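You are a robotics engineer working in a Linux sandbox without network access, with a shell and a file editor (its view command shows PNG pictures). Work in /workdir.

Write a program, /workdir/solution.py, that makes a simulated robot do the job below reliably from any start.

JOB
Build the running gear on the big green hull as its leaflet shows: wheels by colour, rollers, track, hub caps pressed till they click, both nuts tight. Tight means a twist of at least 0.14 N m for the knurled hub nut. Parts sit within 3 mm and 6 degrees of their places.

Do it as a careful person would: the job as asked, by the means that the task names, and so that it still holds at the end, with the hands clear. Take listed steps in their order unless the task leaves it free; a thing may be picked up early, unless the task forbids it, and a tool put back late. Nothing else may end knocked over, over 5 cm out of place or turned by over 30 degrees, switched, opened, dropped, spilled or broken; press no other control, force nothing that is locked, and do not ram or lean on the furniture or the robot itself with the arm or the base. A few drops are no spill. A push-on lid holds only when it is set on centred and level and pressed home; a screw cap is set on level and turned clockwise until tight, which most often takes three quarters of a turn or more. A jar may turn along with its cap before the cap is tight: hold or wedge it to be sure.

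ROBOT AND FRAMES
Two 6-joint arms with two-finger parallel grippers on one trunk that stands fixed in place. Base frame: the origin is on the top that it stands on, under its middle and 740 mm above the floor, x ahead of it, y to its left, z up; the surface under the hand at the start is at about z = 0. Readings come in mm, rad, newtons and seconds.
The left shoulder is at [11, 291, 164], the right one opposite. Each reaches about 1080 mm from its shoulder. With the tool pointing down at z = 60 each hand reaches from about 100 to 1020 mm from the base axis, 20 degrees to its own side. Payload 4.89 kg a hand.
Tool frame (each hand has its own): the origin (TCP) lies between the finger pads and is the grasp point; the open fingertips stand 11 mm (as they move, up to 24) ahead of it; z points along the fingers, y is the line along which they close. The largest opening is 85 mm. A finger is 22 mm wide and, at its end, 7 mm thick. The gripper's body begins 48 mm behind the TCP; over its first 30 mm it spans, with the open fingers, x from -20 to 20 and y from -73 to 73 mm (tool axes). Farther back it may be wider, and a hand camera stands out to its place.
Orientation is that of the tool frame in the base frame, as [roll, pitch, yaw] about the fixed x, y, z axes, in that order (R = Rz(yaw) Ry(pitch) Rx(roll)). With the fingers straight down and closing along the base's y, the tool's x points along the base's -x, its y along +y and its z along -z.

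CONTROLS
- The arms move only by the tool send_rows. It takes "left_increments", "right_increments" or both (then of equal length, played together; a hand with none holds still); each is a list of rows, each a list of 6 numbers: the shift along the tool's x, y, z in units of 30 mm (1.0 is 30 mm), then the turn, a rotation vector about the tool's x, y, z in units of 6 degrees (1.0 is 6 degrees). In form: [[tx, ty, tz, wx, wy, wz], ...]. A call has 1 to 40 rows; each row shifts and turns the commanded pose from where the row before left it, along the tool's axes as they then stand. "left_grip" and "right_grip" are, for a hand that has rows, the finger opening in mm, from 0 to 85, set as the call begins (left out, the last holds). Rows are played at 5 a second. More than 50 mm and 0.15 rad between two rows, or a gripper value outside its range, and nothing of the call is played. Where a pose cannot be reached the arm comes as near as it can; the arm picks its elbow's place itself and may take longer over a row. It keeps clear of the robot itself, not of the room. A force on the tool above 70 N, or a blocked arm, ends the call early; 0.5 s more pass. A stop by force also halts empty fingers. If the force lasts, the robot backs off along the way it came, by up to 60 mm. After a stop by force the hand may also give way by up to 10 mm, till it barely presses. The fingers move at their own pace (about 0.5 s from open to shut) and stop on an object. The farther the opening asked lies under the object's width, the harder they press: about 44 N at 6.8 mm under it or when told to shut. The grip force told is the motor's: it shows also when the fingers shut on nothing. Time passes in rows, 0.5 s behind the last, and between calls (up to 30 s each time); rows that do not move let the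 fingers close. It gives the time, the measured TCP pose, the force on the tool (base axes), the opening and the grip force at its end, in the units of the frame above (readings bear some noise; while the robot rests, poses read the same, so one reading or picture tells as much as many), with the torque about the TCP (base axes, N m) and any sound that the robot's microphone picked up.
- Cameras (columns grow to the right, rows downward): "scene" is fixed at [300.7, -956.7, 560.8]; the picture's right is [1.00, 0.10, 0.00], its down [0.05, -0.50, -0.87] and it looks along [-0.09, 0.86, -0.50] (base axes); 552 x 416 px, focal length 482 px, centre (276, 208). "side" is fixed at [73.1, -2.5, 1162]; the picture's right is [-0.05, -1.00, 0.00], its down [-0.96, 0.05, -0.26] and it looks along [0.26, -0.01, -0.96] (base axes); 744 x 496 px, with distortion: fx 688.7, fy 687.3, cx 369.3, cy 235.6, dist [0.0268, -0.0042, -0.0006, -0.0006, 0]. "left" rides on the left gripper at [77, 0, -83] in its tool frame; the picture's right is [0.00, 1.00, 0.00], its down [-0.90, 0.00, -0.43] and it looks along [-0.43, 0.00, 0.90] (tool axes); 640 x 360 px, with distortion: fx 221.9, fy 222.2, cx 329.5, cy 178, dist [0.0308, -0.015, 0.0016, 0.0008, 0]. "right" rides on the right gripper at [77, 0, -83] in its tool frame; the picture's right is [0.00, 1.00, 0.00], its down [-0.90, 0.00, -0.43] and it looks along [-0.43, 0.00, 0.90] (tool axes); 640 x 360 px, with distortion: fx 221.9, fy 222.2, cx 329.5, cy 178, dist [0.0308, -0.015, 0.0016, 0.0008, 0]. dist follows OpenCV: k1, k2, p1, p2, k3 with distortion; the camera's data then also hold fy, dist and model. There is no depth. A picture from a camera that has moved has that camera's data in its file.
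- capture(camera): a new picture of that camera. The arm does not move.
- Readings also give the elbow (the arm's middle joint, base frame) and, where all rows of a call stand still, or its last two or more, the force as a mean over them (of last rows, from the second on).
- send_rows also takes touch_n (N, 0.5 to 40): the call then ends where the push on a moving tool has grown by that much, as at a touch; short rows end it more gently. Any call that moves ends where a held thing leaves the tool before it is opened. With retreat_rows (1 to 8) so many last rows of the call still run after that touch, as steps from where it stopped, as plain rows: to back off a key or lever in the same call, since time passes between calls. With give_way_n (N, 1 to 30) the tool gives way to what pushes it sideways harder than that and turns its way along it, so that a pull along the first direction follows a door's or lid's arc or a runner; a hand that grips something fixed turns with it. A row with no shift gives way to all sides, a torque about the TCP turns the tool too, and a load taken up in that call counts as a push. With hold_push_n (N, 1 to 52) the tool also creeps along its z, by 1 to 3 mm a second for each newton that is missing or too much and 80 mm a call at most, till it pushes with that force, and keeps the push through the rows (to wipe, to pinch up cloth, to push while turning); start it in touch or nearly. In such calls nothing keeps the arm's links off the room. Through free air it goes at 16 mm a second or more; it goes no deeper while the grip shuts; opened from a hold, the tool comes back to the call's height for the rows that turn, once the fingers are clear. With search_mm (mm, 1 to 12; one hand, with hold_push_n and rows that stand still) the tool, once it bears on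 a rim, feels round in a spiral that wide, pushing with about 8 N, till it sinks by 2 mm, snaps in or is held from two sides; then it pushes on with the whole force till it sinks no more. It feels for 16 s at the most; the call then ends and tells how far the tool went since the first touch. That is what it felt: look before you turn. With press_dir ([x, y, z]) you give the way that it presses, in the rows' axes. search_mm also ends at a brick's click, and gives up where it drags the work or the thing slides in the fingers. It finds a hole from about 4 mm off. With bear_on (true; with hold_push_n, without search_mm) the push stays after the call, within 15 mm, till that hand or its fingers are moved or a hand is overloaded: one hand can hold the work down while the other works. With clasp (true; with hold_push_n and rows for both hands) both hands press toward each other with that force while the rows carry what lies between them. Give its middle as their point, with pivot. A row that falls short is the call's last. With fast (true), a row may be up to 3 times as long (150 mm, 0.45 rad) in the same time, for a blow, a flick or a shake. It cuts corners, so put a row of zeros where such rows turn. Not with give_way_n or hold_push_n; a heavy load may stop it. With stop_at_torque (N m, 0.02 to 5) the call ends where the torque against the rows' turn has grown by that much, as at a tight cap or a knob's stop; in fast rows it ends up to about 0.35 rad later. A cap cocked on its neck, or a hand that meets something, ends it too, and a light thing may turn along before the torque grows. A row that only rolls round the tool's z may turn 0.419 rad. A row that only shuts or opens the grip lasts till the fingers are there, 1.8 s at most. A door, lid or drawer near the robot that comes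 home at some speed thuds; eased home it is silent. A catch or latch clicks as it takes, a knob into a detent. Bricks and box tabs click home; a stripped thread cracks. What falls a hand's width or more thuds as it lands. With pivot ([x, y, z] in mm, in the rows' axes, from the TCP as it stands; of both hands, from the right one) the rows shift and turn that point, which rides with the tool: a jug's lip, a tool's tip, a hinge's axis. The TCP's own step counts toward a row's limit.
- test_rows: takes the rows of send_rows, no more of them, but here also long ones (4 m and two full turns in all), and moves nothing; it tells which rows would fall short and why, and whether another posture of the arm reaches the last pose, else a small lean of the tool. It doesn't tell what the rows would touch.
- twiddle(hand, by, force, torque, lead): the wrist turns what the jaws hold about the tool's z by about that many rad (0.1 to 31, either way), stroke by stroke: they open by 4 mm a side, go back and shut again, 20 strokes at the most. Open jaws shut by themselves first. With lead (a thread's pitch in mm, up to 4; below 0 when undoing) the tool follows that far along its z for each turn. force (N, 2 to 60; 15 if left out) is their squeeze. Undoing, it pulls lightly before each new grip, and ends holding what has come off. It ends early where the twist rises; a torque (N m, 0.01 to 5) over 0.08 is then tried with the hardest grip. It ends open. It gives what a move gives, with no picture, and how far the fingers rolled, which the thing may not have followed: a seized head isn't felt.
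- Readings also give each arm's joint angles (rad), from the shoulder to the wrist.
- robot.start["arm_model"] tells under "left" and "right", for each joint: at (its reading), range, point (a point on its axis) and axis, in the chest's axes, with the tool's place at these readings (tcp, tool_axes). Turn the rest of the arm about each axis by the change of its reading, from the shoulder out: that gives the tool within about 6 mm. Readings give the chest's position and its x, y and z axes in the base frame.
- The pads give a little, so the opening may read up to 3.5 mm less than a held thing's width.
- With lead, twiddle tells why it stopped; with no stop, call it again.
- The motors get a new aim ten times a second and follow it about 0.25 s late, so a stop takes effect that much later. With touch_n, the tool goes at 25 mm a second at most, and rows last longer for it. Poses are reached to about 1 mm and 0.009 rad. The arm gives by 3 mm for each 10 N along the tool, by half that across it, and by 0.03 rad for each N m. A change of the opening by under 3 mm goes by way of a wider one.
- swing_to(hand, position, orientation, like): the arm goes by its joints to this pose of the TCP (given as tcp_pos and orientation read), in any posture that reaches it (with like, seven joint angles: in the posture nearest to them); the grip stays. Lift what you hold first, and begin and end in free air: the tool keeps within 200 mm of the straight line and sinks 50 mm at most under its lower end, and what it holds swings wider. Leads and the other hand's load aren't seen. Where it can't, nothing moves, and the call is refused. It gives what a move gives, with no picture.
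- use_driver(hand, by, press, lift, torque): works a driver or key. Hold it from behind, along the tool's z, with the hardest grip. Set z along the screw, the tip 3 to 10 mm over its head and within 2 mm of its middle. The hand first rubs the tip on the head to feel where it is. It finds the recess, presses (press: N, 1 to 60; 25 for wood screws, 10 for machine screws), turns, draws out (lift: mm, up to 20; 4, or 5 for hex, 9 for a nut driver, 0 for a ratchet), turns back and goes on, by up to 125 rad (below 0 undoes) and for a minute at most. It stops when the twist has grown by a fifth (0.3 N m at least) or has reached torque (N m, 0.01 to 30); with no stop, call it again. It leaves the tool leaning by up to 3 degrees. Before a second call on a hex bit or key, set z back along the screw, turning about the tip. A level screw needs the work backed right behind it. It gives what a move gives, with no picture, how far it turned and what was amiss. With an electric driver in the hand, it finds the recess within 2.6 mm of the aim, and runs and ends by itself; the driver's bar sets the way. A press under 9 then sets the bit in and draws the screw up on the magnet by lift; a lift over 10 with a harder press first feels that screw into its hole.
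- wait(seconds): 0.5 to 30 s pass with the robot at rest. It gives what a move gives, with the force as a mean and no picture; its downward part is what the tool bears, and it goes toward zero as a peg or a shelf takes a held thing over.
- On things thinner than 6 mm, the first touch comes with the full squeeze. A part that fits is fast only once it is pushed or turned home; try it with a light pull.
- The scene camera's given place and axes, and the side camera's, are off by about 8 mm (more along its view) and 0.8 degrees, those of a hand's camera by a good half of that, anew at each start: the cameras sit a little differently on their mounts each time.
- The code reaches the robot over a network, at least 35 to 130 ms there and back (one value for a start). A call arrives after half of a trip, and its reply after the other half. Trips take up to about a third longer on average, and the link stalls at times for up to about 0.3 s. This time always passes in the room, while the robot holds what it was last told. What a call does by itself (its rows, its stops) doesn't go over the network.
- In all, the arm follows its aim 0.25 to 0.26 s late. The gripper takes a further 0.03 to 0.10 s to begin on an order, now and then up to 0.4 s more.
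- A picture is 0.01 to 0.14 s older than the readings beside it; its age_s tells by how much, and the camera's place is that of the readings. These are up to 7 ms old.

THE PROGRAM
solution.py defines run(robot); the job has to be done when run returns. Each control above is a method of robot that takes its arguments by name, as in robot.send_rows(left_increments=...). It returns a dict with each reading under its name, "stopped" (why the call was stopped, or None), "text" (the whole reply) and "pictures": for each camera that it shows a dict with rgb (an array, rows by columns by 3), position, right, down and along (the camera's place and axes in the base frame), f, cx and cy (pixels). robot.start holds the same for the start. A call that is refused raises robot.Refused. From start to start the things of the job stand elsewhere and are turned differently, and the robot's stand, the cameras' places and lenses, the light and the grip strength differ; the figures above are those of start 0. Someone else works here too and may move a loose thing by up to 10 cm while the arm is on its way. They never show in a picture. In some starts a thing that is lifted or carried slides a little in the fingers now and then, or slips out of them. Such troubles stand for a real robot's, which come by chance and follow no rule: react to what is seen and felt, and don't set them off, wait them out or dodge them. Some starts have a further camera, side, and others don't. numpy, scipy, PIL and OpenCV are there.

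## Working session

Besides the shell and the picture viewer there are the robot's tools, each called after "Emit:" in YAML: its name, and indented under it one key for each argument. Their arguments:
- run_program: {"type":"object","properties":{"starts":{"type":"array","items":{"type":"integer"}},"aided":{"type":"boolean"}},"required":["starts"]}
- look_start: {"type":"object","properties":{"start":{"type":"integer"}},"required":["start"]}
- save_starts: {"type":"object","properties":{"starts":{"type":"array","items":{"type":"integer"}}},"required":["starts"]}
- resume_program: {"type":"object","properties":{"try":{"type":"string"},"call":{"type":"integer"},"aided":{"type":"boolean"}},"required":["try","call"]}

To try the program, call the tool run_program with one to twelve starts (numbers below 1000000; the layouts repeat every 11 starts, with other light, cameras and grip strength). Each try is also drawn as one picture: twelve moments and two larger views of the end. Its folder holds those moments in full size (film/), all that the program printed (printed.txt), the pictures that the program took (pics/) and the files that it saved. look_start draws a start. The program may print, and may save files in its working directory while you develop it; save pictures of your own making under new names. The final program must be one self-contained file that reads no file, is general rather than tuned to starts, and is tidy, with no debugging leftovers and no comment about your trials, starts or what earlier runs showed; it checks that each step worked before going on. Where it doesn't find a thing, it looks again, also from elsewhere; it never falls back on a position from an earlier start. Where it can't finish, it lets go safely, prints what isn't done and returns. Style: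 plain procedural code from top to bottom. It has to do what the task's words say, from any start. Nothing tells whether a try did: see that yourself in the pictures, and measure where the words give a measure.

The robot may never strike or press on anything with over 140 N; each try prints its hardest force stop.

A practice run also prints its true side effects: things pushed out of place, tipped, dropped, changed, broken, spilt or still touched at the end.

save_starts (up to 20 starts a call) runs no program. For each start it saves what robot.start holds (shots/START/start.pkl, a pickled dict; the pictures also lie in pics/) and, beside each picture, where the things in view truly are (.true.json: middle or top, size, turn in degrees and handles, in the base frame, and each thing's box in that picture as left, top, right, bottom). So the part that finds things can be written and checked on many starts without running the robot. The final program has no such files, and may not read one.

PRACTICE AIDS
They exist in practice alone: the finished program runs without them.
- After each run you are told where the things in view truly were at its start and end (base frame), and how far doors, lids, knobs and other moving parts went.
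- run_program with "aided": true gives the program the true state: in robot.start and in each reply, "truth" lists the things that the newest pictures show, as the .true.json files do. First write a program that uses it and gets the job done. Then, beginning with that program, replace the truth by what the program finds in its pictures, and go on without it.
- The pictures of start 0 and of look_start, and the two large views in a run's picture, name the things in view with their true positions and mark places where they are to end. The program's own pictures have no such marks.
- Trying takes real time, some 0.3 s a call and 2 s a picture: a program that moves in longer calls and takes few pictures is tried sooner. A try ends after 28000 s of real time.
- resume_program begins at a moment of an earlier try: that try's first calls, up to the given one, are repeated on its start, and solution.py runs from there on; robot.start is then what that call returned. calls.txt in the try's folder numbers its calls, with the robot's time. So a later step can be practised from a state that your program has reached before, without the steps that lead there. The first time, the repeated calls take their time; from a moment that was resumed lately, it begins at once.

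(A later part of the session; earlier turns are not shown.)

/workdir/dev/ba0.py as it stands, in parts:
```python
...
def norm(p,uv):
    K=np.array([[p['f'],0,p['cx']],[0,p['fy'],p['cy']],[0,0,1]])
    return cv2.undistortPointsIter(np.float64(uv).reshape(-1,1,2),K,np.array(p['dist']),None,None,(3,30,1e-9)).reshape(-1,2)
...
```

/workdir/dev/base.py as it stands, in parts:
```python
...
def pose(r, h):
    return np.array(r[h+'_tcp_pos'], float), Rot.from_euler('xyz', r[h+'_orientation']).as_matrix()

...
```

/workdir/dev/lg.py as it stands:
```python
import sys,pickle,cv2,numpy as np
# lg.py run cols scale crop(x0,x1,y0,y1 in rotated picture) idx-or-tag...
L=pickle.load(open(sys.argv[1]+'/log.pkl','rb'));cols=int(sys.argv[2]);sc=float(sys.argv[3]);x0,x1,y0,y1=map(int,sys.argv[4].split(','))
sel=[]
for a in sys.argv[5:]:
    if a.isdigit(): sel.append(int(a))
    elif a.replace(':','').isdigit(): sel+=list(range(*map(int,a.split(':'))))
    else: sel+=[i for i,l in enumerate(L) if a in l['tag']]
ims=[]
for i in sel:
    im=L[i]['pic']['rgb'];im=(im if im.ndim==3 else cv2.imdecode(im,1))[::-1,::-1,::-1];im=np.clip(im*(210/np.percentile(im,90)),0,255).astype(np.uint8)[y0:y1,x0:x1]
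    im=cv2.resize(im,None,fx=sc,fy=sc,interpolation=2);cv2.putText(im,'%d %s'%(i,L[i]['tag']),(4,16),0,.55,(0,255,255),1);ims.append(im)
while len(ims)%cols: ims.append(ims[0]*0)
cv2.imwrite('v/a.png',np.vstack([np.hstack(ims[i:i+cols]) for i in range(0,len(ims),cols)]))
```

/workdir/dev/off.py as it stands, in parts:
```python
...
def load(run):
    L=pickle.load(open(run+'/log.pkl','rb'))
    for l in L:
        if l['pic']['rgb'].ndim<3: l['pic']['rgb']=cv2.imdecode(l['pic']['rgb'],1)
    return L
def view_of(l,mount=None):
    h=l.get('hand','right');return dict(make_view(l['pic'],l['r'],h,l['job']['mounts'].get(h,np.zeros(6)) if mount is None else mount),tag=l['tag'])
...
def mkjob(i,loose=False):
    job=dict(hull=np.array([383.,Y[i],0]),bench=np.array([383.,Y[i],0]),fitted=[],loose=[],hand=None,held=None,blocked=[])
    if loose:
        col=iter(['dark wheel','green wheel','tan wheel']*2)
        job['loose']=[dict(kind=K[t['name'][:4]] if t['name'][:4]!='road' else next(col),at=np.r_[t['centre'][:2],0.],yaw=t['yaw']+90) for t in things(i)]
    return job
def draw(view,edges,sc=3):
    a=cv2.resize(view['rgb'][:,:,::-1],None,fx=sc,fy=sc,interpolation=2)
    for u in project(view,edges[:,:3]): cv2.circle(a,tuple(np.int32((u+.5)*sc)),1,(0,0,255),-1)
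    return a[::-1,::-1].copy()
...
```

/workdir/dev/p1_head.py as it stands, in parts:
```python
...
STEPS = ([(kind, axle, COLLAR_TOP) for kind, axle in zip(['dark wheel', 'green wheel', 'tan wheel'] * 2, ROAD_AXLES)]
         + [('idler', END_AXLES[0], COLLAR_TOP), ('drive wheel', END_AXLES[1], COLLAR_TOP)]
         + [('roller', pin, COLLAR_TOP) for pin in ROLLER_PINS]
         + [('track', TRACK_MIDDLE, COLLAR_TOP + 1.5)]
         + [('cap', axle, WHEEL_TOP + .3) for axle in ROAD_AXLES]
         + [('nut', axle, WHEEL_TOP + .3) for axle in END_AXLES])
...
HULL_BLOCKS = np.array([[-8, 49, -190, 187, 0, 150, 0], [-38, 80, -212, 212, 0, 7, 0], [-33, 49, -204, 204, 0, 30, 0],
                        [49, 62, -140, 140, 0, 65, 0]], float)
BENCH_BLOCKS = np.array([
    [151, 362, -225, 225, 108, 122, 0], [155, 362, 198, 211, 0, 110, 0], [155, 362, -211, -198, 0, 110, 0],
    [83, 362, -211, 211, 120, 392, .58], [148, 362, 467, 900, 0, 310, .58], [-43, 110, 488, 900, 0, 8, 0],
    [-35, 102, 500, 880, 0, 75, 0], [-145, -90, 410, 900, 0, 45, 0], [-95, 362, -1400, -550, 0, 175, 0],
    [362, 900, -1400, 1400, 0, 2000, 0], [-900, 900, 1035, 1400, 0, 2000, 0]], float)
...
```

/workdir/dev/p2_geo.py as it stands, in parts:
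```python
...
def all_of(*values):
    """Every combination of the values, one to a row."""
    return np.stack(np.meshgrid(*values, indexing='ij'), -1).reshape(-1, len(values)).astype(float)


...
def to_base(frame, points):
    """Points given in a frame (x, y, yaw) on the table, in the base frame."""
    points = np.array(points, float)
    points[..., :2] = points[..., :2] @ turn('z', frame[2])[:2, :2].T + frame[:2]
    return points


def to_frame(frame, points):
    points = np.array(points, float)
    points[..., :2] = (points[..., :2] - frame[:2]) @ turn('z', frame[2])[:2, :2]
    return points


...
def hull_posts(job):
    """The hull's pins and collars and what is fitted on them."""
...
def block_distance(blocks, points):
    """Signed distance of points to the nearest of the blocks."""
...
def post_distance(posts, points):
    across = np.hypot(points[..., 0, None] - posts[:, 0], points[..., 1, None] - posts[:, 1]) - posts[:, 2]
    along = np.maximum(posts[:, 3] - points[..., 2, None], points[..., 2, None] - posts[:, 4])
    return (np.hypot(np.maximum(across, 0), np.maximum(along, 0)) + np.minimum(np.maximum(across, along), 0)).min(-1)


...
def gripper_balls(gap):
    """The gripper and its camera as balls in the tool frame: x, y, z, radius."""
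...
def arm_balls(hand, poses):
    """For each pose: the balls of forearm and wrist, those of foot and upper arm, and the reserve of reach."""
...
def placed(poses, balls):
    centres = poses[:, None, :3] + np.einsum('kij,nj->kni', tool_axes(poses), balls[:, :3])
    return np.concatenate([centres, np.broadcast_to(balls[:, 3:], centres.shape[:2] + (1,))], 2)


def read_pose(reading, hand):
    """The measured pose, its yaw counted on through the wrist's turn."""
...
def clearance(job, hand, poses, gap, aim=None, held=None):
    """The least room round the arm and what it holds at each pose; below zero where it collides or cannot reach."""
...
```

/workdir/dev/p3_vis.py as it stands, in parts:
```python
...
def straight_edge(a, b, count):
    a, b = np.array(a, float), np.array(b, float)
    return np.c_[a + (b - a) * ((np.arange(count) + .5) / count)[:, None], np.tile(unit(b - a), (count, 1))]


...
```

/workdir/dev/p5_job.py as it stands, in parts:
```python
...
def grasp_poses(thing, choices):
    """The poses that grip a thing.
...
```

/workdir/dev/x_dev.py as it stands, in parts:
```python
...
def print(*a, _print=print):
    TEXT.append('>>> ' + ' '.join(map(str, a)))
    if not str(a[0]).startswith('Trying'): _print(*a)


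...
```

```bash
cd /workdir; cat dev/x_dev.py dev/off.py dev/ed.py dev/sh.sh dev/cl.py dev/t24.py dev/truth.py; ls runs | tail -40; ls dev
```

```text
# ================= development only
import pickle, time, traceback, copy
np.set_printoptions(precision=1, suppress=True, linewidth=200)
LOG, TEXT, JOB = [], [], {}


def state(job):
    return copy.deepcopy({k: v for k, v in job.items() if k not in ('robot', 'now')})


def plain(r):
    return {k: v for k, v in r.items() if k not in ('pictures', 'arm_model')}


def dev(job, tag, **k):
    h = job['hand']; r = job['now']
    if 'grasp' in k:
        g = k['grasp']; k = dict(kind=g['thing']['kind'][:5], at=g['thing']['at'][:2], ch=g['choice'][:5].round(), room=g['room'], len=int(g['length']), hand=g['hand'][0])
    TEXT.append('c%d t%.0f %d %s %s F%s M%s g%.1f %s %s' % (JOB['n'], r['time'], len(job['fitted']), (job['held'] or {}).get('kind', ''), tag, r[h + '_ft_force'], r[h + '_moment'], r[h + '_finger_gap'],
                ' '.join('%s=%s' % (a, '%.2f' % b if isinstance(b, float) else b) for a, b in k.items()), r.get('heard', '')))
    JOB['bad'] = JOB.get('bad', 0) + (tag == 'trouble')
    if JOB['bad'] > 9 or r['time'] > JOB['t0'] + 1800: raise RuntimeError('dev abort')
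    if tag in ('shut', 'trouble') or tag == 'left' and len(job['fitted']) > 17:
        JOB['tag'] = tag; look(job)
    if tag == 'trouble' and JOB['bad'] - JOB['bad0'] > 2: raise KeyboardInterrupt


class Spy:
    def __init__(self, robot):
        self.robot, self.start, self.Refused = robot, robot.start, robot.Refused

    def __getattr__(self, name):
        def call(**k):
            t = time.time(); r = getattr(self.robot, name)(**k); JOB['n'] += 1; JOB['real'][name] = JOB['real'].get(name, 0) + round(time.time() - t, 1)
            if name == 'capture':
                pic = dict(r['pictures'][k['camera']]); pic['rgb'] = cv2.imencode('.png', pic['rgb'])[1]
                job = JOB['job']; tag = JOB.pop('tag', None) or [f.name for f in traceback.extract_stack() if f.name not in ('look', 'call', 'tour', 'dev')][-1]
                LOG.append(dict(tag=tag, hand=k['camera'], pic=pic, r=plain(job['now']), job=state(job), n=JOB['n'], truth=r.get('truth')))
            elif name == 'test_rows':
                if 'every row is in reach' not in r['text']: TEXT.append('c%d test: %s' % (JOB['n'], r['text'][:300]))
            else:
                extra = {a: b for a, b in r.items() if not a.startswith(('left', 'right', 'chest', 'truth', 'pict', 'text', 'time', 'stopped', 'arm_m', 'head', 'hardest', 'stops so'))}
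                if [e for e in extra if 'went since' not in e] or r['stopped'] and 'as was asked' not in r['stopped']: TEXT.append('c%d   ! %s %s' % (JOB['n'], str(r['stopped'])[:110], extra))
                JOB.setdefault('calls', []).append((JOB['n'], name, k, plain(r)))
            return r
        return call


def act(job, control, _act=act, **k):
    JOB['job'] = job
    return _act(job, control, **k)


def print(*a, _print=print):
    TEXT.append('>>> ' + ' '.join(map(str, a)))
    if not str(a[0]).startswith('Trying'): _print(*a)


def do_step(job, step, _do=do_step):
    JOB['bad0'] = JOB.get('bad', 0)
    try:
        _do(job, step)
    except KeyboardInterrupt:
        print('SKIP', step[0]); recover(job)


def run(robot, _run=run):
    JOB.clear(); LOG.clear(); TEXT.clear(); JOB.update(n=0, t0=robot.start['time'], real={}); t = time.time()
    try:
        _run(Spy(robot))
    except Exception:
        TEXT.append(traceback.format_exc()[-1500:]); print('CRASH')
    finally:
        if 'job' in JOB: TEXT.append('hull %s bench %s' % (JOB['job']['hull'], JOB['job']['bench']))
        TEXT.append('real %.0f cpu %.0f %s' % (time.time() - t, time.process_time(), {a: round(b) for a, b in JOB['real'].items()}))
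        pickle.dump(LOG, open('log.pkl', 'wb')); pickle.dump(JOB.get('calls'), open('calls.pkl', 'wb')); open('log.txt', 'w').write('\n'.join(TEXT) + '\n')
import sys,time,pickle,glob; sys.path.insert(0,'/workdir/dev')
exec(''.join(open(f).read() for f in sorted(glob.glob('/workdir/dev/p[0-9]_*.py'))))
from truth import *
np.set_printoptions(precision=2,suppress=True,linewidth=170)
K={'road':'wheel','idle':'idler','toot':'drive wheel','retu':'roller','hub ':'cap','moul':'track'}
def load(run):
    L=pickle.load(open(run+'/log.pkl','rb'))
    for l in L:
        if l['pic']['rgb'].ndim<3: l['pic']['rgb']=cv2.imdecode(l['pic']['rgb'],1)
    return L
def view_of(l,mount=None):
    h=l.get('hand','right');return dict(make_view(l['pic'],l['r'],h,l['job']['mounts'].get(h,np.zeros(6)) if mount is None else mount),tag=l['tag'])
def views_of(run,mount=None): return [view_of(l,mount) for l in load(run)]
def mkjob(i,loose=False):
    job=dict(hull=np.array([383.,Y[i],0]),bench=np.array([383.,Y[i],0]),fitted=[],loose=[],hand=None,held=None,blocked=[])
    if loose:
        col=iter(['dark wheel','green wheel','tan wheel']*2)
        job['loose']=[dict(kind=K[t['name'][:4]] if t['name'][:4]!='road' else next(col),at=np.r_[t['centre'][:2],0.],yaw=t['yaw']+90) for t in things(i)]
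    return job
def draw(view,edges,sc=3):
    a=cv2.resize(view['rgb'][:,:,::-1],None,fx=sc,fy=sc,interpolation=2)
    for u in project(view,edges[:,:3]): cv2.circle(a,tuple(np.int32((u+.5)*sc)),1,(0,0,255),-1)
    return a[::-1,::-1].copy()
M=pickle.load(open('/workdir/dev/mounts.pkl','rb'))
def sub(f,a,b):
    f='/workdir/dev/'+f;s=open(f).read();assert s.count(a)==1,(f,s.count(a),a);open(f,'w').write(s.replace(a,b))
def cut(f,start,end,new):
    f='/workdir/dev/'+f;s=open(f).read();i=s.index(start);j=s.index(end,i) if end else len(s);open(f,'w').write(s[:i]+new+s[j:])
H,G,V,MV,J,X='p1_head.py','p2_geo.py','p3_vis.py','p4_move.py','p5_job.py','x_dev.py'
#!/bin/bash
grep -v '   ! \| test: ' /workdir/runs/$1/log.txt | sed 's/ M\[[^]]*\]//; s/  */ /g; s/\[ /[/g' | cut -c1-${2:-170}
# cl.py run a b [text] : the calls a..b
import sys,pickle,numpy as np
exec(open('/workdir/dev/off.py').read());np.set_printoptions(precision=1)
for n,name,k,r in pickle.load(open('/workdir/runs/%s/calls.pkl'%sys.argv[1],'rb')):
    if int(sys.argv[2])<=n<=int(sys.argv[3]):
        h='left' if 'left_increments' in k or k.get('hand')=='left' else 'right'
        print(n,len(k.get(h+'_increments',[])),{a:b for a,b in k.items() if 'incr' not in a and 'dir' not in a and a!='pivot'} or '',read_pose(r,h),r[h+'_ft_force'],r[h+'_finger_gap'],str(r['stopped'] or '')[:70],' | '.join(l for l in r['text'].split('\n') if not l.startswith(('left_','right_','time','chest','head','stopped','the right tool went')))[:int(sys.argv[4]) if len(sys.argv)>4 else 0])
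exec(open('/workdir/dev/off.py').read())
from multiprocessing import Pool
def one(a):
    i,p=a;job=mkjob(i,1);th=min(job['loose'],key=lambda t:np.linalg.norm(t['at'][:2]-[383,Y[i]]-p));shape=SHAPE_OF[th['kind']];out='%d %s %s'%(i,shape,p)
    for st in GRASP_STYLES[-2:]:
        t=time.time();g=best_grasp(job,th,*st[:4]);out+='\n   %s %s room %.1f len %d dir %s %.0fs'%(g['hand'],g['choice'],g['room'],g['length'],g['direction'][:3],time.time()-t)
    return out
if __name__=='__main__':
    print('\n'.join(Pool(2).map(one,[(0,(124,157)),(0,(97,-138)),(7,(131,164)),(4,(133,-164)),(10,(127,-172))],1)))
import json,glob,numpy as np
Y={0:-115,1:-515,2:-65,3:-215,4:-215,5:-115,6:-115,7:-115,8:-515,9:-515,10:-115}
def things(i):
    out={}
    for f in glob.glob('/workdir/shots/%d/pics/*.true.json'%i):
        for t in json.load(open(f))['things']: out[(t['name'],*t['centre'])]=t
    return list(out.values())
if __name__=='__main__':
  for i in range(11):
    T=things(i);print('L',i,Y[i],' '.join('%s(%d,%d)'%(t['name'].split()[0][:3],t['centre'][0]-383,t['centre'][1]-Y[i]) for t in T))
  print({(t['name'],tuple(t['size'])) for i in range(11) for t in things(i)})
004_start0
005_start0
005_start1
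005_start10
005_start2
005_start3
005_start4
005_start5
005_start6
005_start7
005_start8
005_start9
006_start0
007_start0
008_start0
009_start0
010_start3
011_start3
012_start11
012_start12
012_start13
012_start14
012_start15
012_start16
012_start17
012_start18
012_start19
012_start20
012_start21
013_start22
013_start23
013_start24
013_start25
013_start26
013_start27
013_start28
013_start29
013_start30
013_start31
013_start32
ba0.py
ba1.py
ba2.py
base.py
build.sh
cl.py
e1.py
e2.py
e3.py
e4.py
ed.py
find0.py
geo.py
lg.py
mounts.pkl
off.py
p1_head.py
p2_geo.py
p3_vis.py
p4_move.py
p5_job.py
resume.py
sh.sh
t1.py
t10.py
t11.py
t12.py
t13.py
t14.py
t15.py
t16.py
t17.py
t18.py
t19.py
t2.py
t20.py
t21.py
t22.py
t23.py
t24.py
t25.py
t26.py
t3.py
t30.py
t31.py
t32.pkl
t32.py
t33.py
t34.py
t35.py
t36.py
t37.py
t4.py
t5.py
t6.py
t7.py
t8.py
t9.py
tints.pkl
tr.py
truth.py
vis.py
x_dev.py
x_res.py
xp.py
z.py
```

```bash
cd /workdir; python3 dev/truth.py; dev/sh.sh 013_start25 200 | tail -48
```

```text
L 0 -115 roa(-46,441) roa(-243,241) roa(49,353) roa(124,157) roa(-65,277) roa(-218,383) idl(62,275) too(208,352) ret(97,-138) ret(65,-323) ret(50,-268) mou(-157,-2) hub(-201,-225) hub(-152,-263) hub(-113,-288) hub(-71,-246)
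L 1 -515 roa(-209,257) roa(-234,332) roa(-93,310) roa(34,262) roa(-30,250) roa(-232,422) idl(164,263) too(40,415) ret(-79,-231) ret(22,-289) ret(-21,-248) mou(-143,2) hub(-228,-118) hub(-287,-256) hub(-232,-211) hub(-104,-295)
L 2 -65 roa(-46,418) roa(-113,259) roa(73,422) roa(49,273) roa(-34,279) roa(-213,272) idl(239,274) too(229,345) ret(-80,-209) ret(112,-197) ret(64,-349) mou(-176,8) hub(-150,-217) hub(-98,-300) hub(-192,-346) hub(57,-309)
L 3 -215 roa(101,335) roa(-99,197) roa(-3,340) roa(45,263) roa(-119,299) roa(-197,348) idl(179,292) too(105,417) ret(54,-247) ret(2,-252) ret(118,-382) mou(-208,14) hub(-104,-235) hub(-161,-216) hub(-13,-333) hub(-129,-99)
L 4 -215 roa(-49,381) roa(-141,282) roa(89,346) roa(48,271) roa(-49,262) roa(-212,332) idl(253,304) too(192,392) ret(133,-164) ret(7,-323) ret(2,-276) mou(-121,15) hub(-73,-286) hub(-218,-175) hub(-263,-319) hub(-106,-243)
L 5 -115 roa(-66,354) roa(-189,266) roa(72,405) roa(117,257) roa(64,319) roa(-111,274) idl(265,274) too(162,384) ret(71,-268) ret(120,-201) ret(83,-319) mou(-176,28) hub(-113,-228) hub(24,-329) hub(-195,-261) hub(-72,-237)
L 6 -115 roa(-50,341) roa(-273,187) roa(-42,444) roa(73,294) roa(-93,274) roa(-162,333) idl(211,280) too(68,393) ret(113,-204) ret(59,-254) ret(70,-363) mou(-110,25) hub(-213,-141) hub(-119,-217) hub(-135,-282) hub(-157,-198)
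L 7 -115 roa(-27,431) roa(-167,270) roa(22,345) roa(131,164) roa(-58,293) roa(-256,325) idl(107,278) too(206,313) ret(9,-241) ret(-5,-327) ret(98,-309) mou(-103,1) hub(-177,-177) hub(-133,-322) hub(-206,-319) hub(-122,-254)
L 8 -515 roa(-40,345) roa(-193,226) roa(34,369) roa(51,290) roa(-83,282) roa(-158,352) idl(178,314) too(102,442) ret(84,-294) ret(-99,-259) ret(108,-359) mou(-110,38) hub(-258,-264) hub(-189,-332) hub(-118,-342) hub(-100,-221)
L 9 -515 roa(-47,375) roa(-115,291) roa(87,422) roa(121,283) roa(-30,263) roa(-255,334) idl(295,263) too(190,338) ret(-88,-226) ret(12,-275) ret(65,-349) mou(-152,19) hub(-235,-200) hub(-145,-298) hub(-279,-328) hub(-69,-109)
L 10 -115 roa(-43,369) roa(-319,214) roa(-54,453) roa(17,279) roa(-156,262) roa(-246,277) idl(149,268) too(194,339) ret(127,-172) ret(52,-314) ret(96,-259) mou(-192,-76) hub(-89,-56) hub(-71,-222) hub(-108,-300) hub(-65,-128)
{('toothed drive wheel', (41.0, 41.0, 20.0)), ('hub cap', (16.0, 16.0, 12.0)), ('return roller', (16.0, 16.0, 20.0)), ('idler wheel', (41.0, 41.0, 20.0)), ('moulded track', (391.0, 66.0, 17.0)), ('road wheel', (41.0, 41.0, 20.0))}
>>> Trying again: the fingers did not close on the cap.
c486 t651 16 trouble F[0.5, 1.1, 0.8] g30.0 
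c490 t654 16 plan F[-0.3, 1.3, -0.6] g44.6 kind=cap at=[253.4 -315.2] ch=[0. 10. 0. 0. 0.] room=11.35 len=60 hand=r 
c500 t667 16 cap shut F[0.9, -0.1, -0.1] g15.7 kind=cap at=[253.7 -314.2] ch=[0. 10. 0. 0. 0.] room=11.35 len=60 hand=r 
c505 t672 16 cap over F[-0.2, -0.2, 0.4] g15.7 dhull=[0. -0.1 -0. ] share=0.68 dheld=[0.3 -0. 0.2 0. 0. -0. ] met=0.78 
c509 t676 16 cap set F[0.2, -0.2, -0.9] g15.7 miss=[-0.3 -0. -0.1 -0.2 -0.2 -0. ] 
c510 t678 16 cap touch F[-1.4, -1.2, -1.1] g15.7 foot=176.89 
c511 t680 16 cap push F[-4.1, -0.4, 8.9] g15.7 force=8 foot=173.19 
c512 t681 16 cap push F[-6.6, -5.5, 16.2] g15.7 force=18 foot=172.09 snap
c512 t681 16 cap done F[-6.6, -5.5, 16.2] g15.7 miss=[0.4 0.4 -0.2 -0.2 0.1 -0.2] snap
c514 t685 17 left F[-0.6, -0.4, 0.2] g24.2 
c514 t685 17 plan F[-0.6, -0.4, 0.2] g24.2 kind=cap at=[263.1 -371. ] ch=[0. 10. 0. 0. 0.] room=11.35 len=84 hand=r 
c529 t706 17 cap shut F[0.3, -0.1, 1.0] g16.4 kind=cap at=[262.8 -371.2] ch=[0. 10. 0. 0. 0.] room=11.35 len=84 hand=r 
c534 t711 17 cap over F[0.2, -1.1, -0.3] g16.4 dhull=[-0.2 -0.1 0. ] share=0.67 dheld=[0.1 0. 0.1 -0. 0. 0. ] met=0.92 
c535 t712 17 cap set F[0.9, -0.5, -0.1] g16.4 miss=[-0. -0.2 0.8 0. 0. -0.1] 
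c536 t715 17 cap touch F[-1.4, 0.6, -1.0] g16.4 foot=176.77 
c537 t716 17 cap push F[-3.7, 1.4, 7.8] g16.4 force=8 foot=173.27 
c538 t718 17 cap push F[-7.5, 0.7, 19.4] g16.4 force=18 foot=172.17 snap
c538 t718 17 cap done F[-7.5, 0.7, 19.4] g16.4 miss=[1.2 0.2 -0.1 0.1 0.1 -0.1] snap
c540 t721 18 left F[-0.1, -0.9, 0.2] g24.0 
c541 t721 18 plan F[-0.1, -0.9, 0.2] g24.0 kind=nut at=[507.3 -530.1] ch=[0. 0. 0. 0. -0.] room=13.05 len=60 hand=r 
c552 t736 18 nut shut F[-0.8, 0.0, 0.0] g23.8 kind=nut at=[506.8 -529.4] ch=[0. 0. 0. 0. -0.] room=13.05 len=60 hand=r 
c557 t744 18 nut over F[0.1, 0.1, -0.3] g23.8 dhull=[1.5 -0. 0. ] share=0.66 dheld=[-0.1 0. 0.4 -0. -0.1 0. ] met=0.76 
c562 t750 18 nut set F[0.9, 0.0, -1.2] g23.8 miss=[-0.2 -0. 0.4 -0.3 0.3 0.2] 
c563 t752 18 nut touch F[0.4, 1.0, -0.2] g23.8 foot=177.87 
c564 t755 18 nut turned F[-3.2, 1.9, 3.3] g23.8 foot=177.27 
c565 t756 18 nut pull F[0.5, 0.9, -5.7] g23.8 foot=178.17 
c572 t826 18 twiddle F[0.7, -0.2, 0.0] g35.7 z=-2.03 text=None 
c573 t889 18 twiddle F[0.1, 0.1, -1.6] g35.7 z=-4.33 text=the twist at the wrist rose to the torque asked for 
c573 t889 18 done F[0.1, 0.1, -1.6] g35.7 miss=[1.8 0.1 1. -186. 0.1 -1.1] 
c575 t892 19 left F[0.0, 0.5, 0.9] g43.5 
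c576 t892 19 plan F[0.0, 0.5, 0.9] g43.5 kind=nut at=[498.4 -437.1] ch=[-130. 30. 0. 0. -0.] room=9.83 len=60 hand=r 
c588 t911 19 nut shut F[-0.6, 0.1, -0.5] g24.0 kind=nut at=[499.2 -436.3] ch=[-130. 30. 0. 0. -0.] room=10.55 len=60 hand=r 
c593 t921 19 nut put F[-0.1, -0.7, -0.5] g24.0 foot=-0.70 at=[282.1 -574.8 0. ] 
c595 t924 19 plan F[1.2, 0.0, 0.2] g32.0 kind=nut at=[282.1 -574.8] ch=[0. 0. 0. 0. -0.] room=13.05 len=60 hand=r 
c603 t935 19 nut shut F[-1.0, 0.0, 0.5] g24.1 kind=nut at=[282.2 -575. ] ch=[0. 0. 0. 0. -0.] room=13.05 len=60 hand=r 
c610 t943 19 nut over F[-0.6, -0.2, -0.2] g24.1 dhull=[1.5 -0.7 -0.4] share=0.72 dheld=[-0. -0. 0.3 -0. -0.1 -0. ] met=0.85 
c613 t947 19 nut set F[-0.1, 0.0, -0.3] g24.1 miss=[-0.4 -0.2 0.2 -0.1 0.1 -0.2] 
c614 t948 19 nut touch F[0.4, 0.5, -0.1] g24.1 foot=178.03 
c615 t952 19 nut turned F[2.8, 3.6, 3.2] g24.1 foot=177.13 
c616 t953 19 nut pull F[2.3, 2.9, -6.5] g24.1 foot=177.43 
c623 t1023 19 twiddle F[-0.6, 0.4, -0.2] g35.7 z=-3.93 text=None 
c624 t1086 19 twiddle F[-0.5, -0.8, -0.9] g36.3 z=-6.33 text=the twist at the wrist rose to the torque asked for 
c624 t1086 19 done F[-0.5, -0.8, -0.9] g36.3 miss=[-1.3 0.5 -0.8 -181.9 0.4 0.6] 
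c626 t1089 20 left F[-0.1, 0.6, -0.2] g44.4 
>>> The running gear is built.
hull [384.6 -216.6 -0.4] bench [382.4 -214.9 -0.1]
real 2672 cpu 114 {'test_rows': 98, 'send_rows': 1055, 'capture': 167, 'twiddle': 961}
```

View /workdir/start0/pics/000_scene.png

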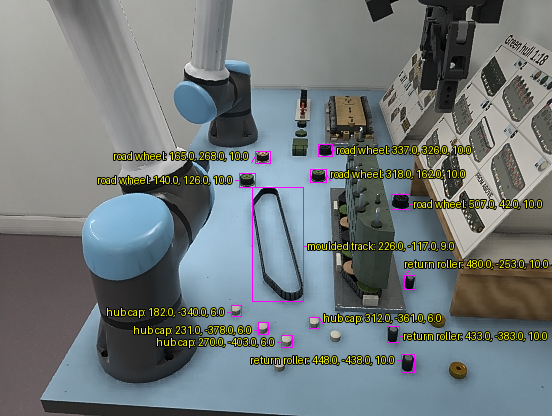

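```bash
cd /workdir; dev/sh.sh 013_start25 200 | grep -E "cap (over|touch|push|done)" | cut -c1-140 | head -24; ls runs/013_start25 runs/013_start25/film | head -40; cat runs/013_start25/printed.txt | head
```

```text
c397 t522 12 cap over F[-0.3, -0.2, 0.9] g15.8 dhull=[-0.5 -0.5 -0.1] share=0.60 dheld=[-0. 0.2 0. -0. 0. 0. ] met=0.67 
c400 t526 12 cap touch F[-0.7, 1.2, 0.6] g15.8 foot=178.96 
c401 t528 12 cap push F[-0.9, -2.9, 1.5] g15.8 force=8 foot=173.26 
c402 t530 12 cap push F[-5.2, -4.7, 19.4] g15.8 force=18 foot=171.86 snap
c402 t530 12 cap done F[-5.2, -4.7, 19.4] g15.8 miss=[-0.2 0.2 -0.4 -0.2 0.2 -0.3] snap
c419 t555 13 cap over F[0.4, 0.0, 0.6] g15.9 dhull=[-0. -0.3 0.2] share=0.61 dheld=[0.1 0.1 0.1 -0. -0. 0. ] met=0.71 
c424 t562 13 cap touch F[1.7, 0.5, -2.9] g15.9 foot=172.25 snap
c424 t562 13 cap done F[1.7, 0.5, -2.9] g15.9 miss=[-0.4 -0.3 -0. 0.2 0. 0.1] snap
c441 t588 14 cap over F[0.2, -0.5, 1.0] g16.0 dhull=[-0.1 -0.1 -0. ] share=0.64 dheld=[-0.6 -0.1 0.1 0. 0. -0. ] met=0.83 
c447 t596 14 cap touch F[0.5, 0.2, 1.2] g16.0 foot=173.43 
c448 t598 14 cap push F[0.3, -0.8, 8.0] g16.0 force=8 foot=173.13 
c449 t600 14 cap push F[-2.1, -2.6, 19.3] g16.0 force=18 foot=172.23 snap
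c449 t600 14 cap done F[-2.1, -2.6, 19.3] g16.0 miss=[-0.2 0.6 -0.1 -0.2 -0. -0.6] snap
c469 t627 15 cap over F[0.2, -0.1, -0.3] g16.2 dhull=[-0. 0.2 -0. ] share=0.73 dheld=[-0.6 -0. 0.2 -0. 0.1 0. ] met=1.00 
c475 t635 15 cap touch F[4.5, -0.6, -2.5] g16.2 foot=173.24 snap
c475 t635 15 cap done F[4.5, -0.6, -2.5] g16.2 miss=[-0.8 0.1 0.9 0. 0.1 0.1] snap
c505 t672 16 cap over F[-0.2, -0.2, 0.4] g15.7 dhull=[0. -0.1 -0. ] share=0.68 dheld=[0.3 -0. 0.2 0. 0. -0. ] met=0.78 
c510 t678 16 cap touch F[-1.4, -1.2, -1.1] g15.7 foot=176.89 
c511 t680 16 cap push F[-4.1, -0.4, 8.9] g15.7 force=8 foot=173.19 
c512 t681 16 cap push F[-6.6, -5.5, 16.2] g15.7 force=18 foot=172.09 snap
c512 t681 16 cap done F[-6.6, -5.5, 16.2] g15.7 miss=[0.4 0.4 -0.2 -0.2 0.1 -0.2] snap
c534 t711 17 cap over F[0.2, -1.1, -0.3] g16.4 dhull=[-0.2 -0.1 0. ] share=0.67 dheld=[0.1 0. 0.1 -0. 0. 0. ] met=0.92 
c536 t715 17 cap touch F[-1.4, 0.6, -1.0] g16.4 foot=176.77 
c537 t716 17 cap push F[-3.7, 1.4, 7.8] g16.4 force=8 foot=173.27 
runs/013_start25:
calls.pkl
calls.txt
film
film.png
log.pkl
log.txt
pics
printed.txt
solution.py

runs/013_start25/film:
00_0s.png
01_40s.png
02_63s.png
03_128s.png
04_179s.png
05_256s.png
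06_318s.png
07_435s.png
08_603s.png
09_826s.png
10_937s.png
11_1093s.png
The running gear is built.
```

```bash
cd /workdir; for s in 22 23 24 25 26 27 28 29 30 31 32; do echo -n "$s: "; dev/sh.sh 013_start$s 200 | grep -E "cap (touch|push).*snap" | sed -E 's/.*cap (touch|push) F\[[^]]*, ([^],]*)\].*foot=([0-9.]*).*/\1:\3(\2)/' | tr '\n' ' '; echo; done
```

```text
22: push:172.20(17.5) push:171.82(7.6) push:172.27(17.9) push:172.00(16.7) touch:172.33(-2.4) touch:172.36(-1.8) 
23: push:172.47(17.8) touch:172.32(-2.2) push:171.96(19.8) push:172.10(17.1) push:172.49(20.1) push:172.54(17.5) 
24: push:172.48(18.0) push:171.94(7.8) push:172.10(7.4) push:172.09(19.1) push:172.31(17.2) push:172.37(20.0) 
25: push:171.86(19.4) touch:172.25(-2.9) push:172.23(19.3) touch:173.24(-2.5) push:172.09(16.2) push:172.17(19.4) 
26: push:171.83(18.4) touch:173.48(-2.7) push:172.38(19.7) push:171.93(17.6) push:172.38(19.8) 
27: push:171.81(5.1) push:172.15(6.9) push:172.32(7.7) push:170.44(15.4) push:172.15(6.7) push:172.37(6.4) 
28: push:171.40(16.3) push:172.35(8.0) push:171.69(15.2) push:170.60(17.0) push:171.38(17.1) push:172.03(2.1) 
29: push:172.09(18.1) push:172.09(19.8) push:171.87(18.6) push:172.41(17.8) push:171.19(19.0) push:172.10(8.0) 
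30: push:171.63(17.7) push:172.05(18.6) push:171.90(16.1) push:172.99(17.5) push:172.28(18.9) push:172.03(7.2) 
31: push:172.47(9.3) push:172.02(18.0) push:171.20(19.5) push:172.58(17.6) push:172.67(17.9) push:172.46(17.2) 
32: push:172.11(19.6) push:172.06(6.1) push:171.88(7.6) push:171.73(18.2) push:172.43(17.1) push:172.12(18.3) 
```

```bash
cd /workdir; dev/sh.sh 013_start23 190 | tail -32; for s in 012_start{11..21} 013_start{22..32}; do dev/sh.sh $s 120 | grep -B1 "slipped" | tr '\n' ' ' | cut -c1-200 | sed "s/^/$s /"; done | grep -v '^$'
```

```text
c485 t655 17 left F[-0.3, -0.6, 0.6] g23.9 
c485 t655 17 plan F[-0.3, -0.6, 0.6] g23.9 kind=cap at=[154.8 -633. ] ch=[-10. 10. 0. 0. 0.] room=11.35 len=60 hand=r 
c496 t669 17 cap shut F[-0.5, 0.2, 0.6] g15.6 kind=cap at=[154.1 -632.4] ch=[-10. 10. 0. 0. 0.] room=11.35 len=60 hand=r 
c504 t675 17 cap over F[-0.5, 0.4, 0.4] g15.6 dhull=[-0.1 -0.1 0.1] share=0.63 dheld=[-0.1 -0. -0. 0. 0. -0. ] met=0.82 
c506 t677 17 cap set F[-0.7, -0.5, 0.5] g15.6 miss=[-0.2 0.2 0. -0.1 -0. -0. ] 
c507 t679 17 cap touch F[-0.8, 0.9, 0.9] g15.6 foot=173.74 
c508 t681 17 cap push F[-2.4, 0.5, 7.6] g15.6 force=8 foot=173.54 
c509 t682 17 cap push F[-6.2, 0.7, 17.5] g15.6 force=18 foot=172.54 snap
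c509 t682 17 cap done F[-6.2, 0.7, 17.5] g15.6 miss=[-0.1 -0. 0.2 -0.2 0.2 -0.4] snap
c511 t686 18 left F[0.1, 0.1, 0.5] g24.0 
c512 t686 18 plan F[0.1, 0.1, 0.5] g24.0 kind=nut at=[462.9 -779.7] ch=[0. 0. 0. 0. -0.] room=13.05 len=60 hand=r 
c521 t698 18 nut shut F[-0.7, -0.1, -0.3] g24.1 kind=nut at=[462.2 -779.2] ch=[0. 0. 0. 0. -0.] room=13.05 len=60 hand=r 
c529 t706 18 nut over F[-1.0, 0.3, -1.0] g24.1 dhull=[0.5 -0.7 -0.2] share=0.54 dheld=[0.4 0.1 0.4 -0. -0.1 0. ] met=0.76 
c534 t713 18 nut set F[0.3, -0.1, -1.3] g24.1 miss=[0.1 -0.1 0.2 0.1 0. -0.3] 
c535 t714 18 nut touch F[0.4, 1.1, -0.1] g24.1 foot=178.03 
c536 t718 18 nut turned F[-0.5, 0.2, 4.4] g24.1 foot=177.53 
c537 t719 18 nut pull F[0.5, -1.9, -7.2] g24.1 foot=178.43 
c541 t785 18 twiddle F[-0.5, -1.2, 0.1] g35.7 z=-3.33 text=None 
c542 t848 18 twiddle F[0.7, 0.2, -0.7] g36.6 z=-6.83 text=the twist at the wrist rose to the torque asked for 
c542 t848 18 done F[0.7, 0.2, -0.7] g36.6 miss=[-0.1 1.6 -1.7 -181.9 -0.1 1.3] 
c544 t851 19 left F[0.1, -0.3, -0.7] g44.7 
c545 t851 19 plan F[0.1, -0.3, -0.7] g44.7 kind=nut at=[507.6 -665.2] ch=[31. -21. 3. -0. -0.] room=1.54 len=132 hand=r 
>>> Trying again: the hand met something on its way to the nut.
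c552 t885 19 trouble F[-0.6, -0.4, -0.2] g34.8 
>>> Trying again: there is no room to grip the nut.
c556 t889 19 trouble F[0.2, -0.2, 0.0] g44.8 
>>> Trying again: there is no room to grip the nut.
c559 t908 19 trouble F[-0.2, -0.3, -0.1] g44.8 
>>> SKIP nut
>>> Not fitted: nut.
hull [382. -516.3 -0.1] bench [382.3 -515. 0. ]
real 2191 cpu 167 {'test_rows': 112, 'send_rows': 964, 'capture': 193, 'twiddle': 465}
012_start18 c480 t695 10 track shut F[0.2, -0.5, 0.4] g65.9 kind=track at=[280.5 -114.2] ch=[88. 0. 0. 0. 0.] room=11.47 len=132 han >>> Trying again: the track slipped out of the fingers. 
013_start22 c509 t798 17 nut shut F[-0.8, 0.5, 0.4] g24.0 kind=nut at=[517.5 -444.3] ch=[0. 0. 0. 0. -0.] room=13.05 len=60 hand=r  >>> Trying again: the nut slipped out of the fingers. 
013_start23 c165 t221 4 green wheel shut F[0.0, -0.2, -0.2] g34.1 kind=green at=[149.4 -183.1] ch=[0. 0. 0. 0. 0.] room=13.00 len=60 >>> Trying again: the green wheel slipped out of the fingers. 
013_start30 c512 t672 18 nut pull F[-1.1, -2.4, -8.6] g24.0 foot=178.62  >>> Trying again: the nut slipped out of the fingers. 
```

```bash
cd /workdir; python3 dev/cl.py 013_start23 545 556; cat > dev/t40.py <<'E'
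exec(open('/workdir/dev/off.py').read())
L=load('runs/013_start23');l=[l for l in L if l['n']>=545][0];job=l['job'];job['now']=l['r']
print([(t['kind'],t['at']) for t in job['loose']],job['hull'],job['bench'])
for l in L:
    if l['n']>=545: print(l['n'],l['tag'],read_pose(l['r'],'right'))
def detail(job,pose,gap):
    g=placed(pose[None],gripper_balls(gap))[0];o=arm_balls('right',pose[None])[0][0];B=np.vstack([g,o]);loc=np.vstack([gripper_balls(gap),o*0])
    for nm,fr,bl in (('hull',job['hull'],HULL_BLOCKS),('bench',job['bench'],BENCH_BLOCKS)):
        for j,b in enumerate(bl):
            d=block_distance(b[None],to_frame(fr,B[:,:3]))-B[:,3];k=d.argmin()
            if d[k]<15: print(nm,j,'%.1f'%d[k],k,loc[k],to_frame(fr,B[k,:3]))
    d=post_distance(np.array(hull_posts(job)),B[:,:3])-B[:,3];k=d.argmin();print('posts %.1f'%d[k],k,loc[k],to_frame(job['hull'],B[k,:3]))
for n,name,k,r in pickle.load(open('runs/013_start23/calls.pkl','rb')):
    if r['stopped'] and n>545: print(n,r['text'][:900]);detail(job,read_pose(r,'right'),35)
E
python3 dev/t40.py
```

```text
547 16 {'right_grip': 35.0} [ 488.5 -696.9  156.    31.1  -20.5    3.2] [0.0, -0.3, 0.0] 34.8  
549 9 {'touch_n': 6} [ 497.4 -680.9   88.1   30.9  -20.8    3.7] [-0.9, -0.4, -0.1] 34.8  
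551 3  [ 498.5 -681.1   86.4   31.1  -20.4    3.2] [-0.9, -0.1, 0.3] 34.8  
552 7 {'touch_n': 6} [ 505.1 -670.5   48.6   31.   -20.5    3.2] [-0.6, -0.4, -0.2] 34.8 stopped in row 5 (right hand): the force on the tool changed by as muc 
554 9  [ 487.8 -697.1  156.7   31.2  -20.5    3.9] [0.6, 0.1, -0.1] 34.8  
555 2 {'right_grip': 45.0} [ 487.8 -697.1  156.7   31.2  -20.5    3.9] [0.2, -0.2, 0.0] 44.8  
[('nut', array([ 507.63, -665.18,    0.  ]))] [ 381.96 -516.31   -0.14] [ 382.29 -515.02    0.03]
545 left [ 403.2  -341.1   243.2   -51.94   -0.29    1.29]
550 confirm [ 497.4  -680.9    88.1    30.92  -20.8     3.7 ]
553 trouble [ 505.1  -670.5    48.6    31.03  -20.51    3.19]
556 recover [ 487.8  -697.1   156.7    31.2   -20.51    3.93]
557 trouble [ 487.8  -697.1   156.7    31.2   -20.51    3.93]
559 recover [ 487.8  -697.1   156.7    31.2   -20.51    3.93]
560 trouble [ 487.8  -697.1   156.7    31.2   -20.51    3.93]
562 recover [ 487.8  -697.1   156.7    31.2   -20.51    3.93]
552 time: 885.2
left_tcp_pos: [398.4, 240.0, 420.2]
left_orientation: [-3.142, 0.0, -3.142]
left_ft_force: [0.2, -1.1, -0.2]
left_moment: [-0.02, -0.04, 0.04]
left_finger_gap: 85.2
left_grasp_force: 0.2
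left_joint angles: [0.131, -0.291, 0.0, 1.628, 1.335, 1.571, 0.131]
left_elbow: [-61.0, 429.6, 572.7]
right_tcp_pos: [505.1, -670.5, 48.6]
right_orientation: [3.086, 0.358, -2.6]
right_ft_force: [-0.6, -0.4, -0.2]
right_moment: [0.03, -0.03, -0.01]
right_finger_gap: 34.8
right_grasp_force: 0.1
right_joint angles: [-0.956, 0.265, 0.0, 2.161, 2.395, 1.21, -1.513]
right_elbow: [126.8, -504.0, 574.0]
right joints allow a turn about the tool's z of: [4.538, -1.396]
chest position: [-0.1, 0.2, 163.9]
chest axes: [[1.0, 0.0, 0.0], [0.0, 1.0, 0.0], [0.0, 0.0, 1.0]]
stopped in row 5 (right hand): the force on the tool changed by as much as was asked; the commanded pose now lies on the row's line, as f
hull 0 6.4 66 [   0.    0. -135.   39.] [  86.99 -184.76  174.85]
bench 0 2.8 47 [ -7.   -58.92 -71.5    8.  ] [ 140.22 -218.3   114.85]
bench 2 4.0 44 [ -7.   -42.5  -26.77   8.  ] [ 143.64 -194.22   73.87]
bench 3 4.1 47 [ -7.   -58.92 -71.5    8.  ] [ 140.22 -218.3   114.85]
posts 4.7 66 [   0.    0. -135.   39.] [  86.99 -184.76  174.85]
```

```bash
cd /workdir; cat > dev/t41.py <<'E'
exec(open('/workdir/dev/off.py').read())
job=mkjob(1);job['fitted']=STEPS[:19]
th=dict(kind='nut',at=np.array([383+124.7,-515-150.3,0]));job['loose']=[th]
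ch=all_of(np.arange(-180,250,8),np.arange(-50,75,6),[-6,0,6],[-3,0,3],[0],[0],[0],[0])
P=grasp_poses(th,ch);t=time.time();r=clearance(job,'right',P,33,th);print(time.time()-t)
seen=[]
for k in np.argsort(-r)[:3000]:
    if all(abs(ch[k,:2]-s).max()>15 for s in seen): seen.append(ch[k,:2]);print(ch[k,:5],'%.1f'%r[k])
    if len(seen)>12: break
E
python3 dev/t41.py; python3 dev/lg.py runs/013_start23 2 1.5 0,640,0,360 `python3 - <<'E'
import pickle
L=pickle.load(open('/workdir/runs/013_start23/log.pkl','rb'));i=[k for k,l in enumerate(L) if l['n'] in(550,553,556)];print(*i)
E`
```

```text
9.46131443977356
[-60. -26.  -6.  -3.   0.] 2.5
[-76. -20.   0.   3.   0.] 2.0
[108.  22.   0.  -3.   0.] 1.9
[-100.   16.    0.   -3.    0.] 1.2
[124.  22.   0.  -3.   0.] 1.0
[ 76. -14.   0.   3.   0.] 0.9
[ 28. -20.   6.  -3.   0.] 0.8
[100.   4.   0.   3.   0.] -0.4
[-140.   28.   -6.    0.    0.] -0.8
[-84.  -2.   0.  -3.   0.] -0.8
[84. 28. -6.  0.  0.] -1.4
[-84.  28.   6.  -3.   0.] -1.4
[84.  4.  0. -3.  0.] -1.8
```

View /workdir/v/a.png

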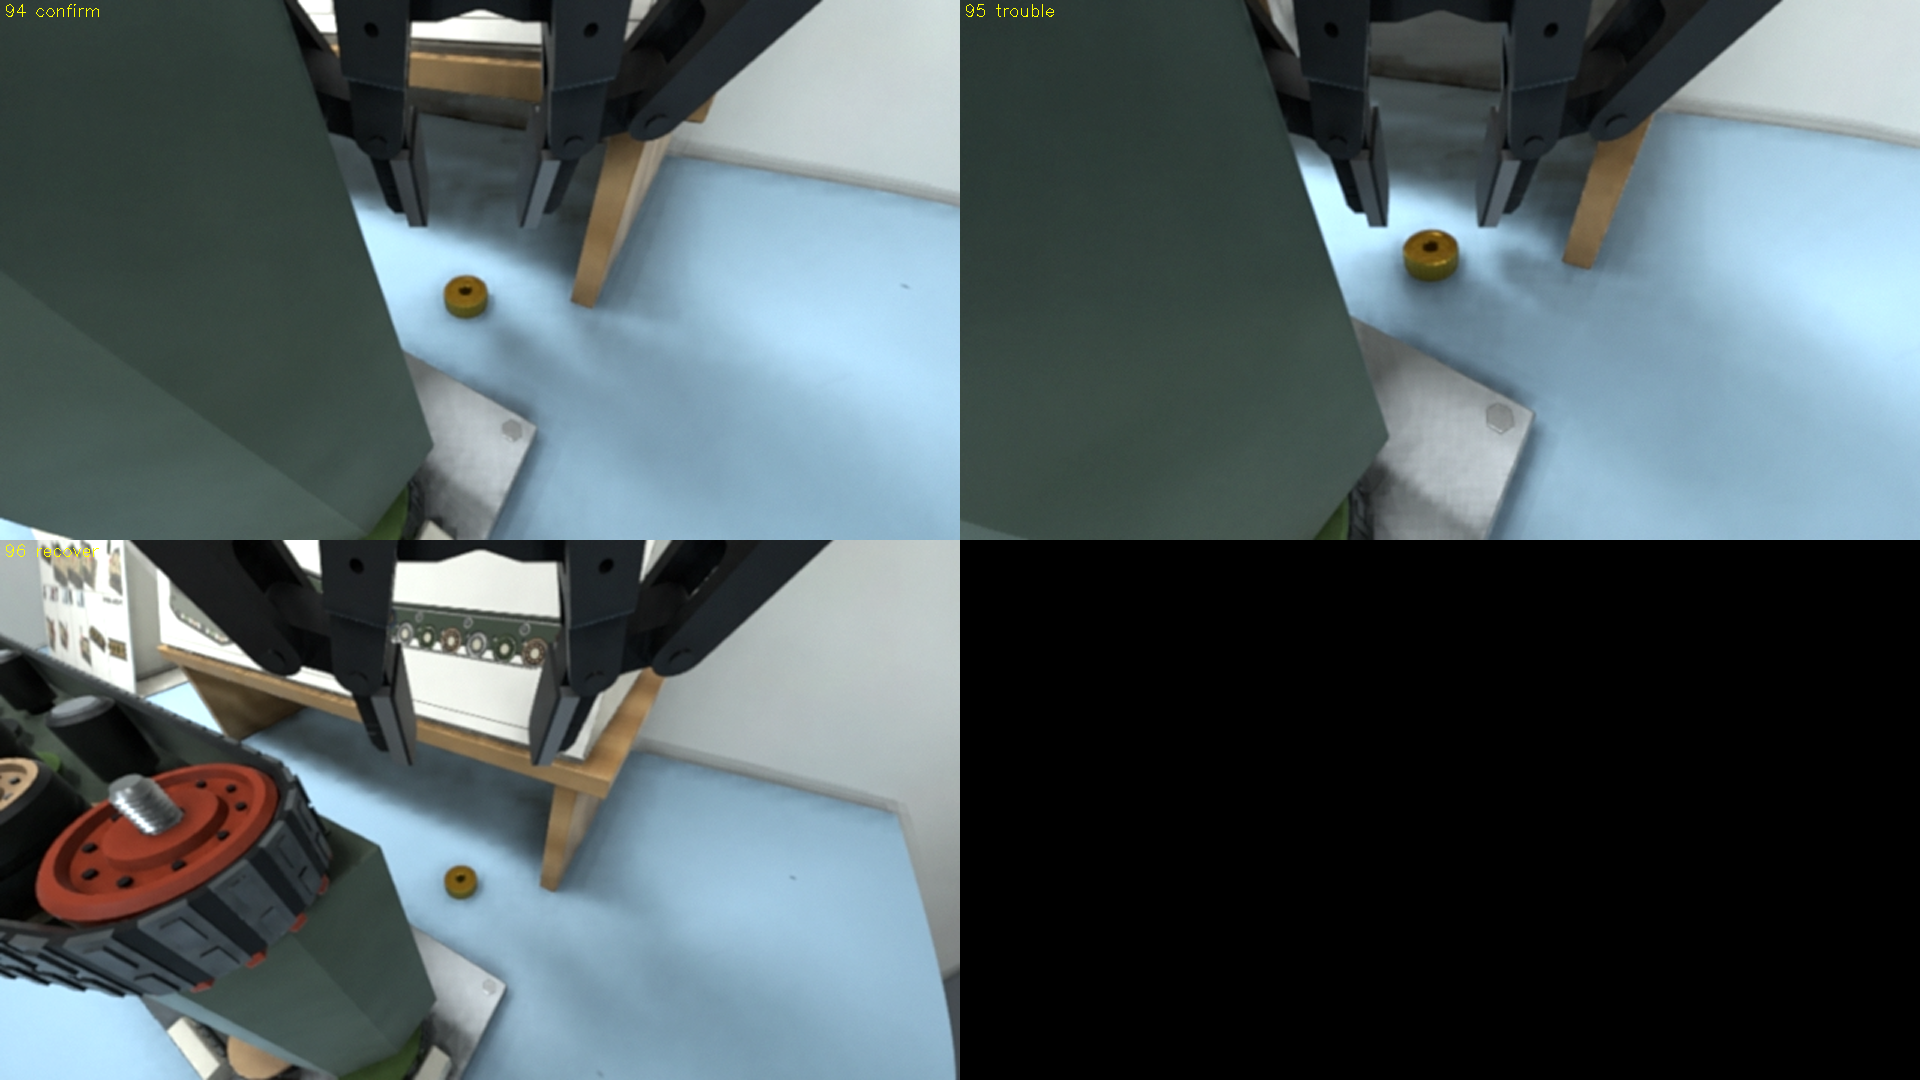

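```bash
cd /workdir; python3 dev/cl.py 013_start23 552 552 700 | cut -c100-900; cat > dev/t42.py <<'E'
exec(open('/workdir/dev/off.py').read())
L=load('runs/013_start23')
def box_edges(fr,b):
    c=all_of(b[0:2],b[2:4],b[4:6]);c[:,0]+=b[6]*c[:,2];E=[]
    for i in range(8):
        for k in (1,2,4):
            if not i&k: E.append(straight_edge(to_base(fr,c[i]),to_base(fr,c[i|k]),max(2,int(np.linalg.norm(c[i]-c[i|k])/3))))
    return np.vstack(E)
out=[]
for l in L:
    if l['n'] in (550,556):
        v=view_of(l);job=l['job']
        E=np.vstack([box_edges(job['bench'],b) for b in BENCH_BLOCKS[[0,2]]]+[box_edges(job['hull'],b) for b in HULL_BLOCKS[:2]])
        out.append(draw(v,E,2.5)[:, 100:1300])
cv2.imwrite('v/a.png',np.vstack(out))
E
python3 dev/t42.py
```

```text
 row 5 (right hand): the force on the tool changed by as muc right joints allow a turn about the tool's z of: [4.538, -1.396]
```

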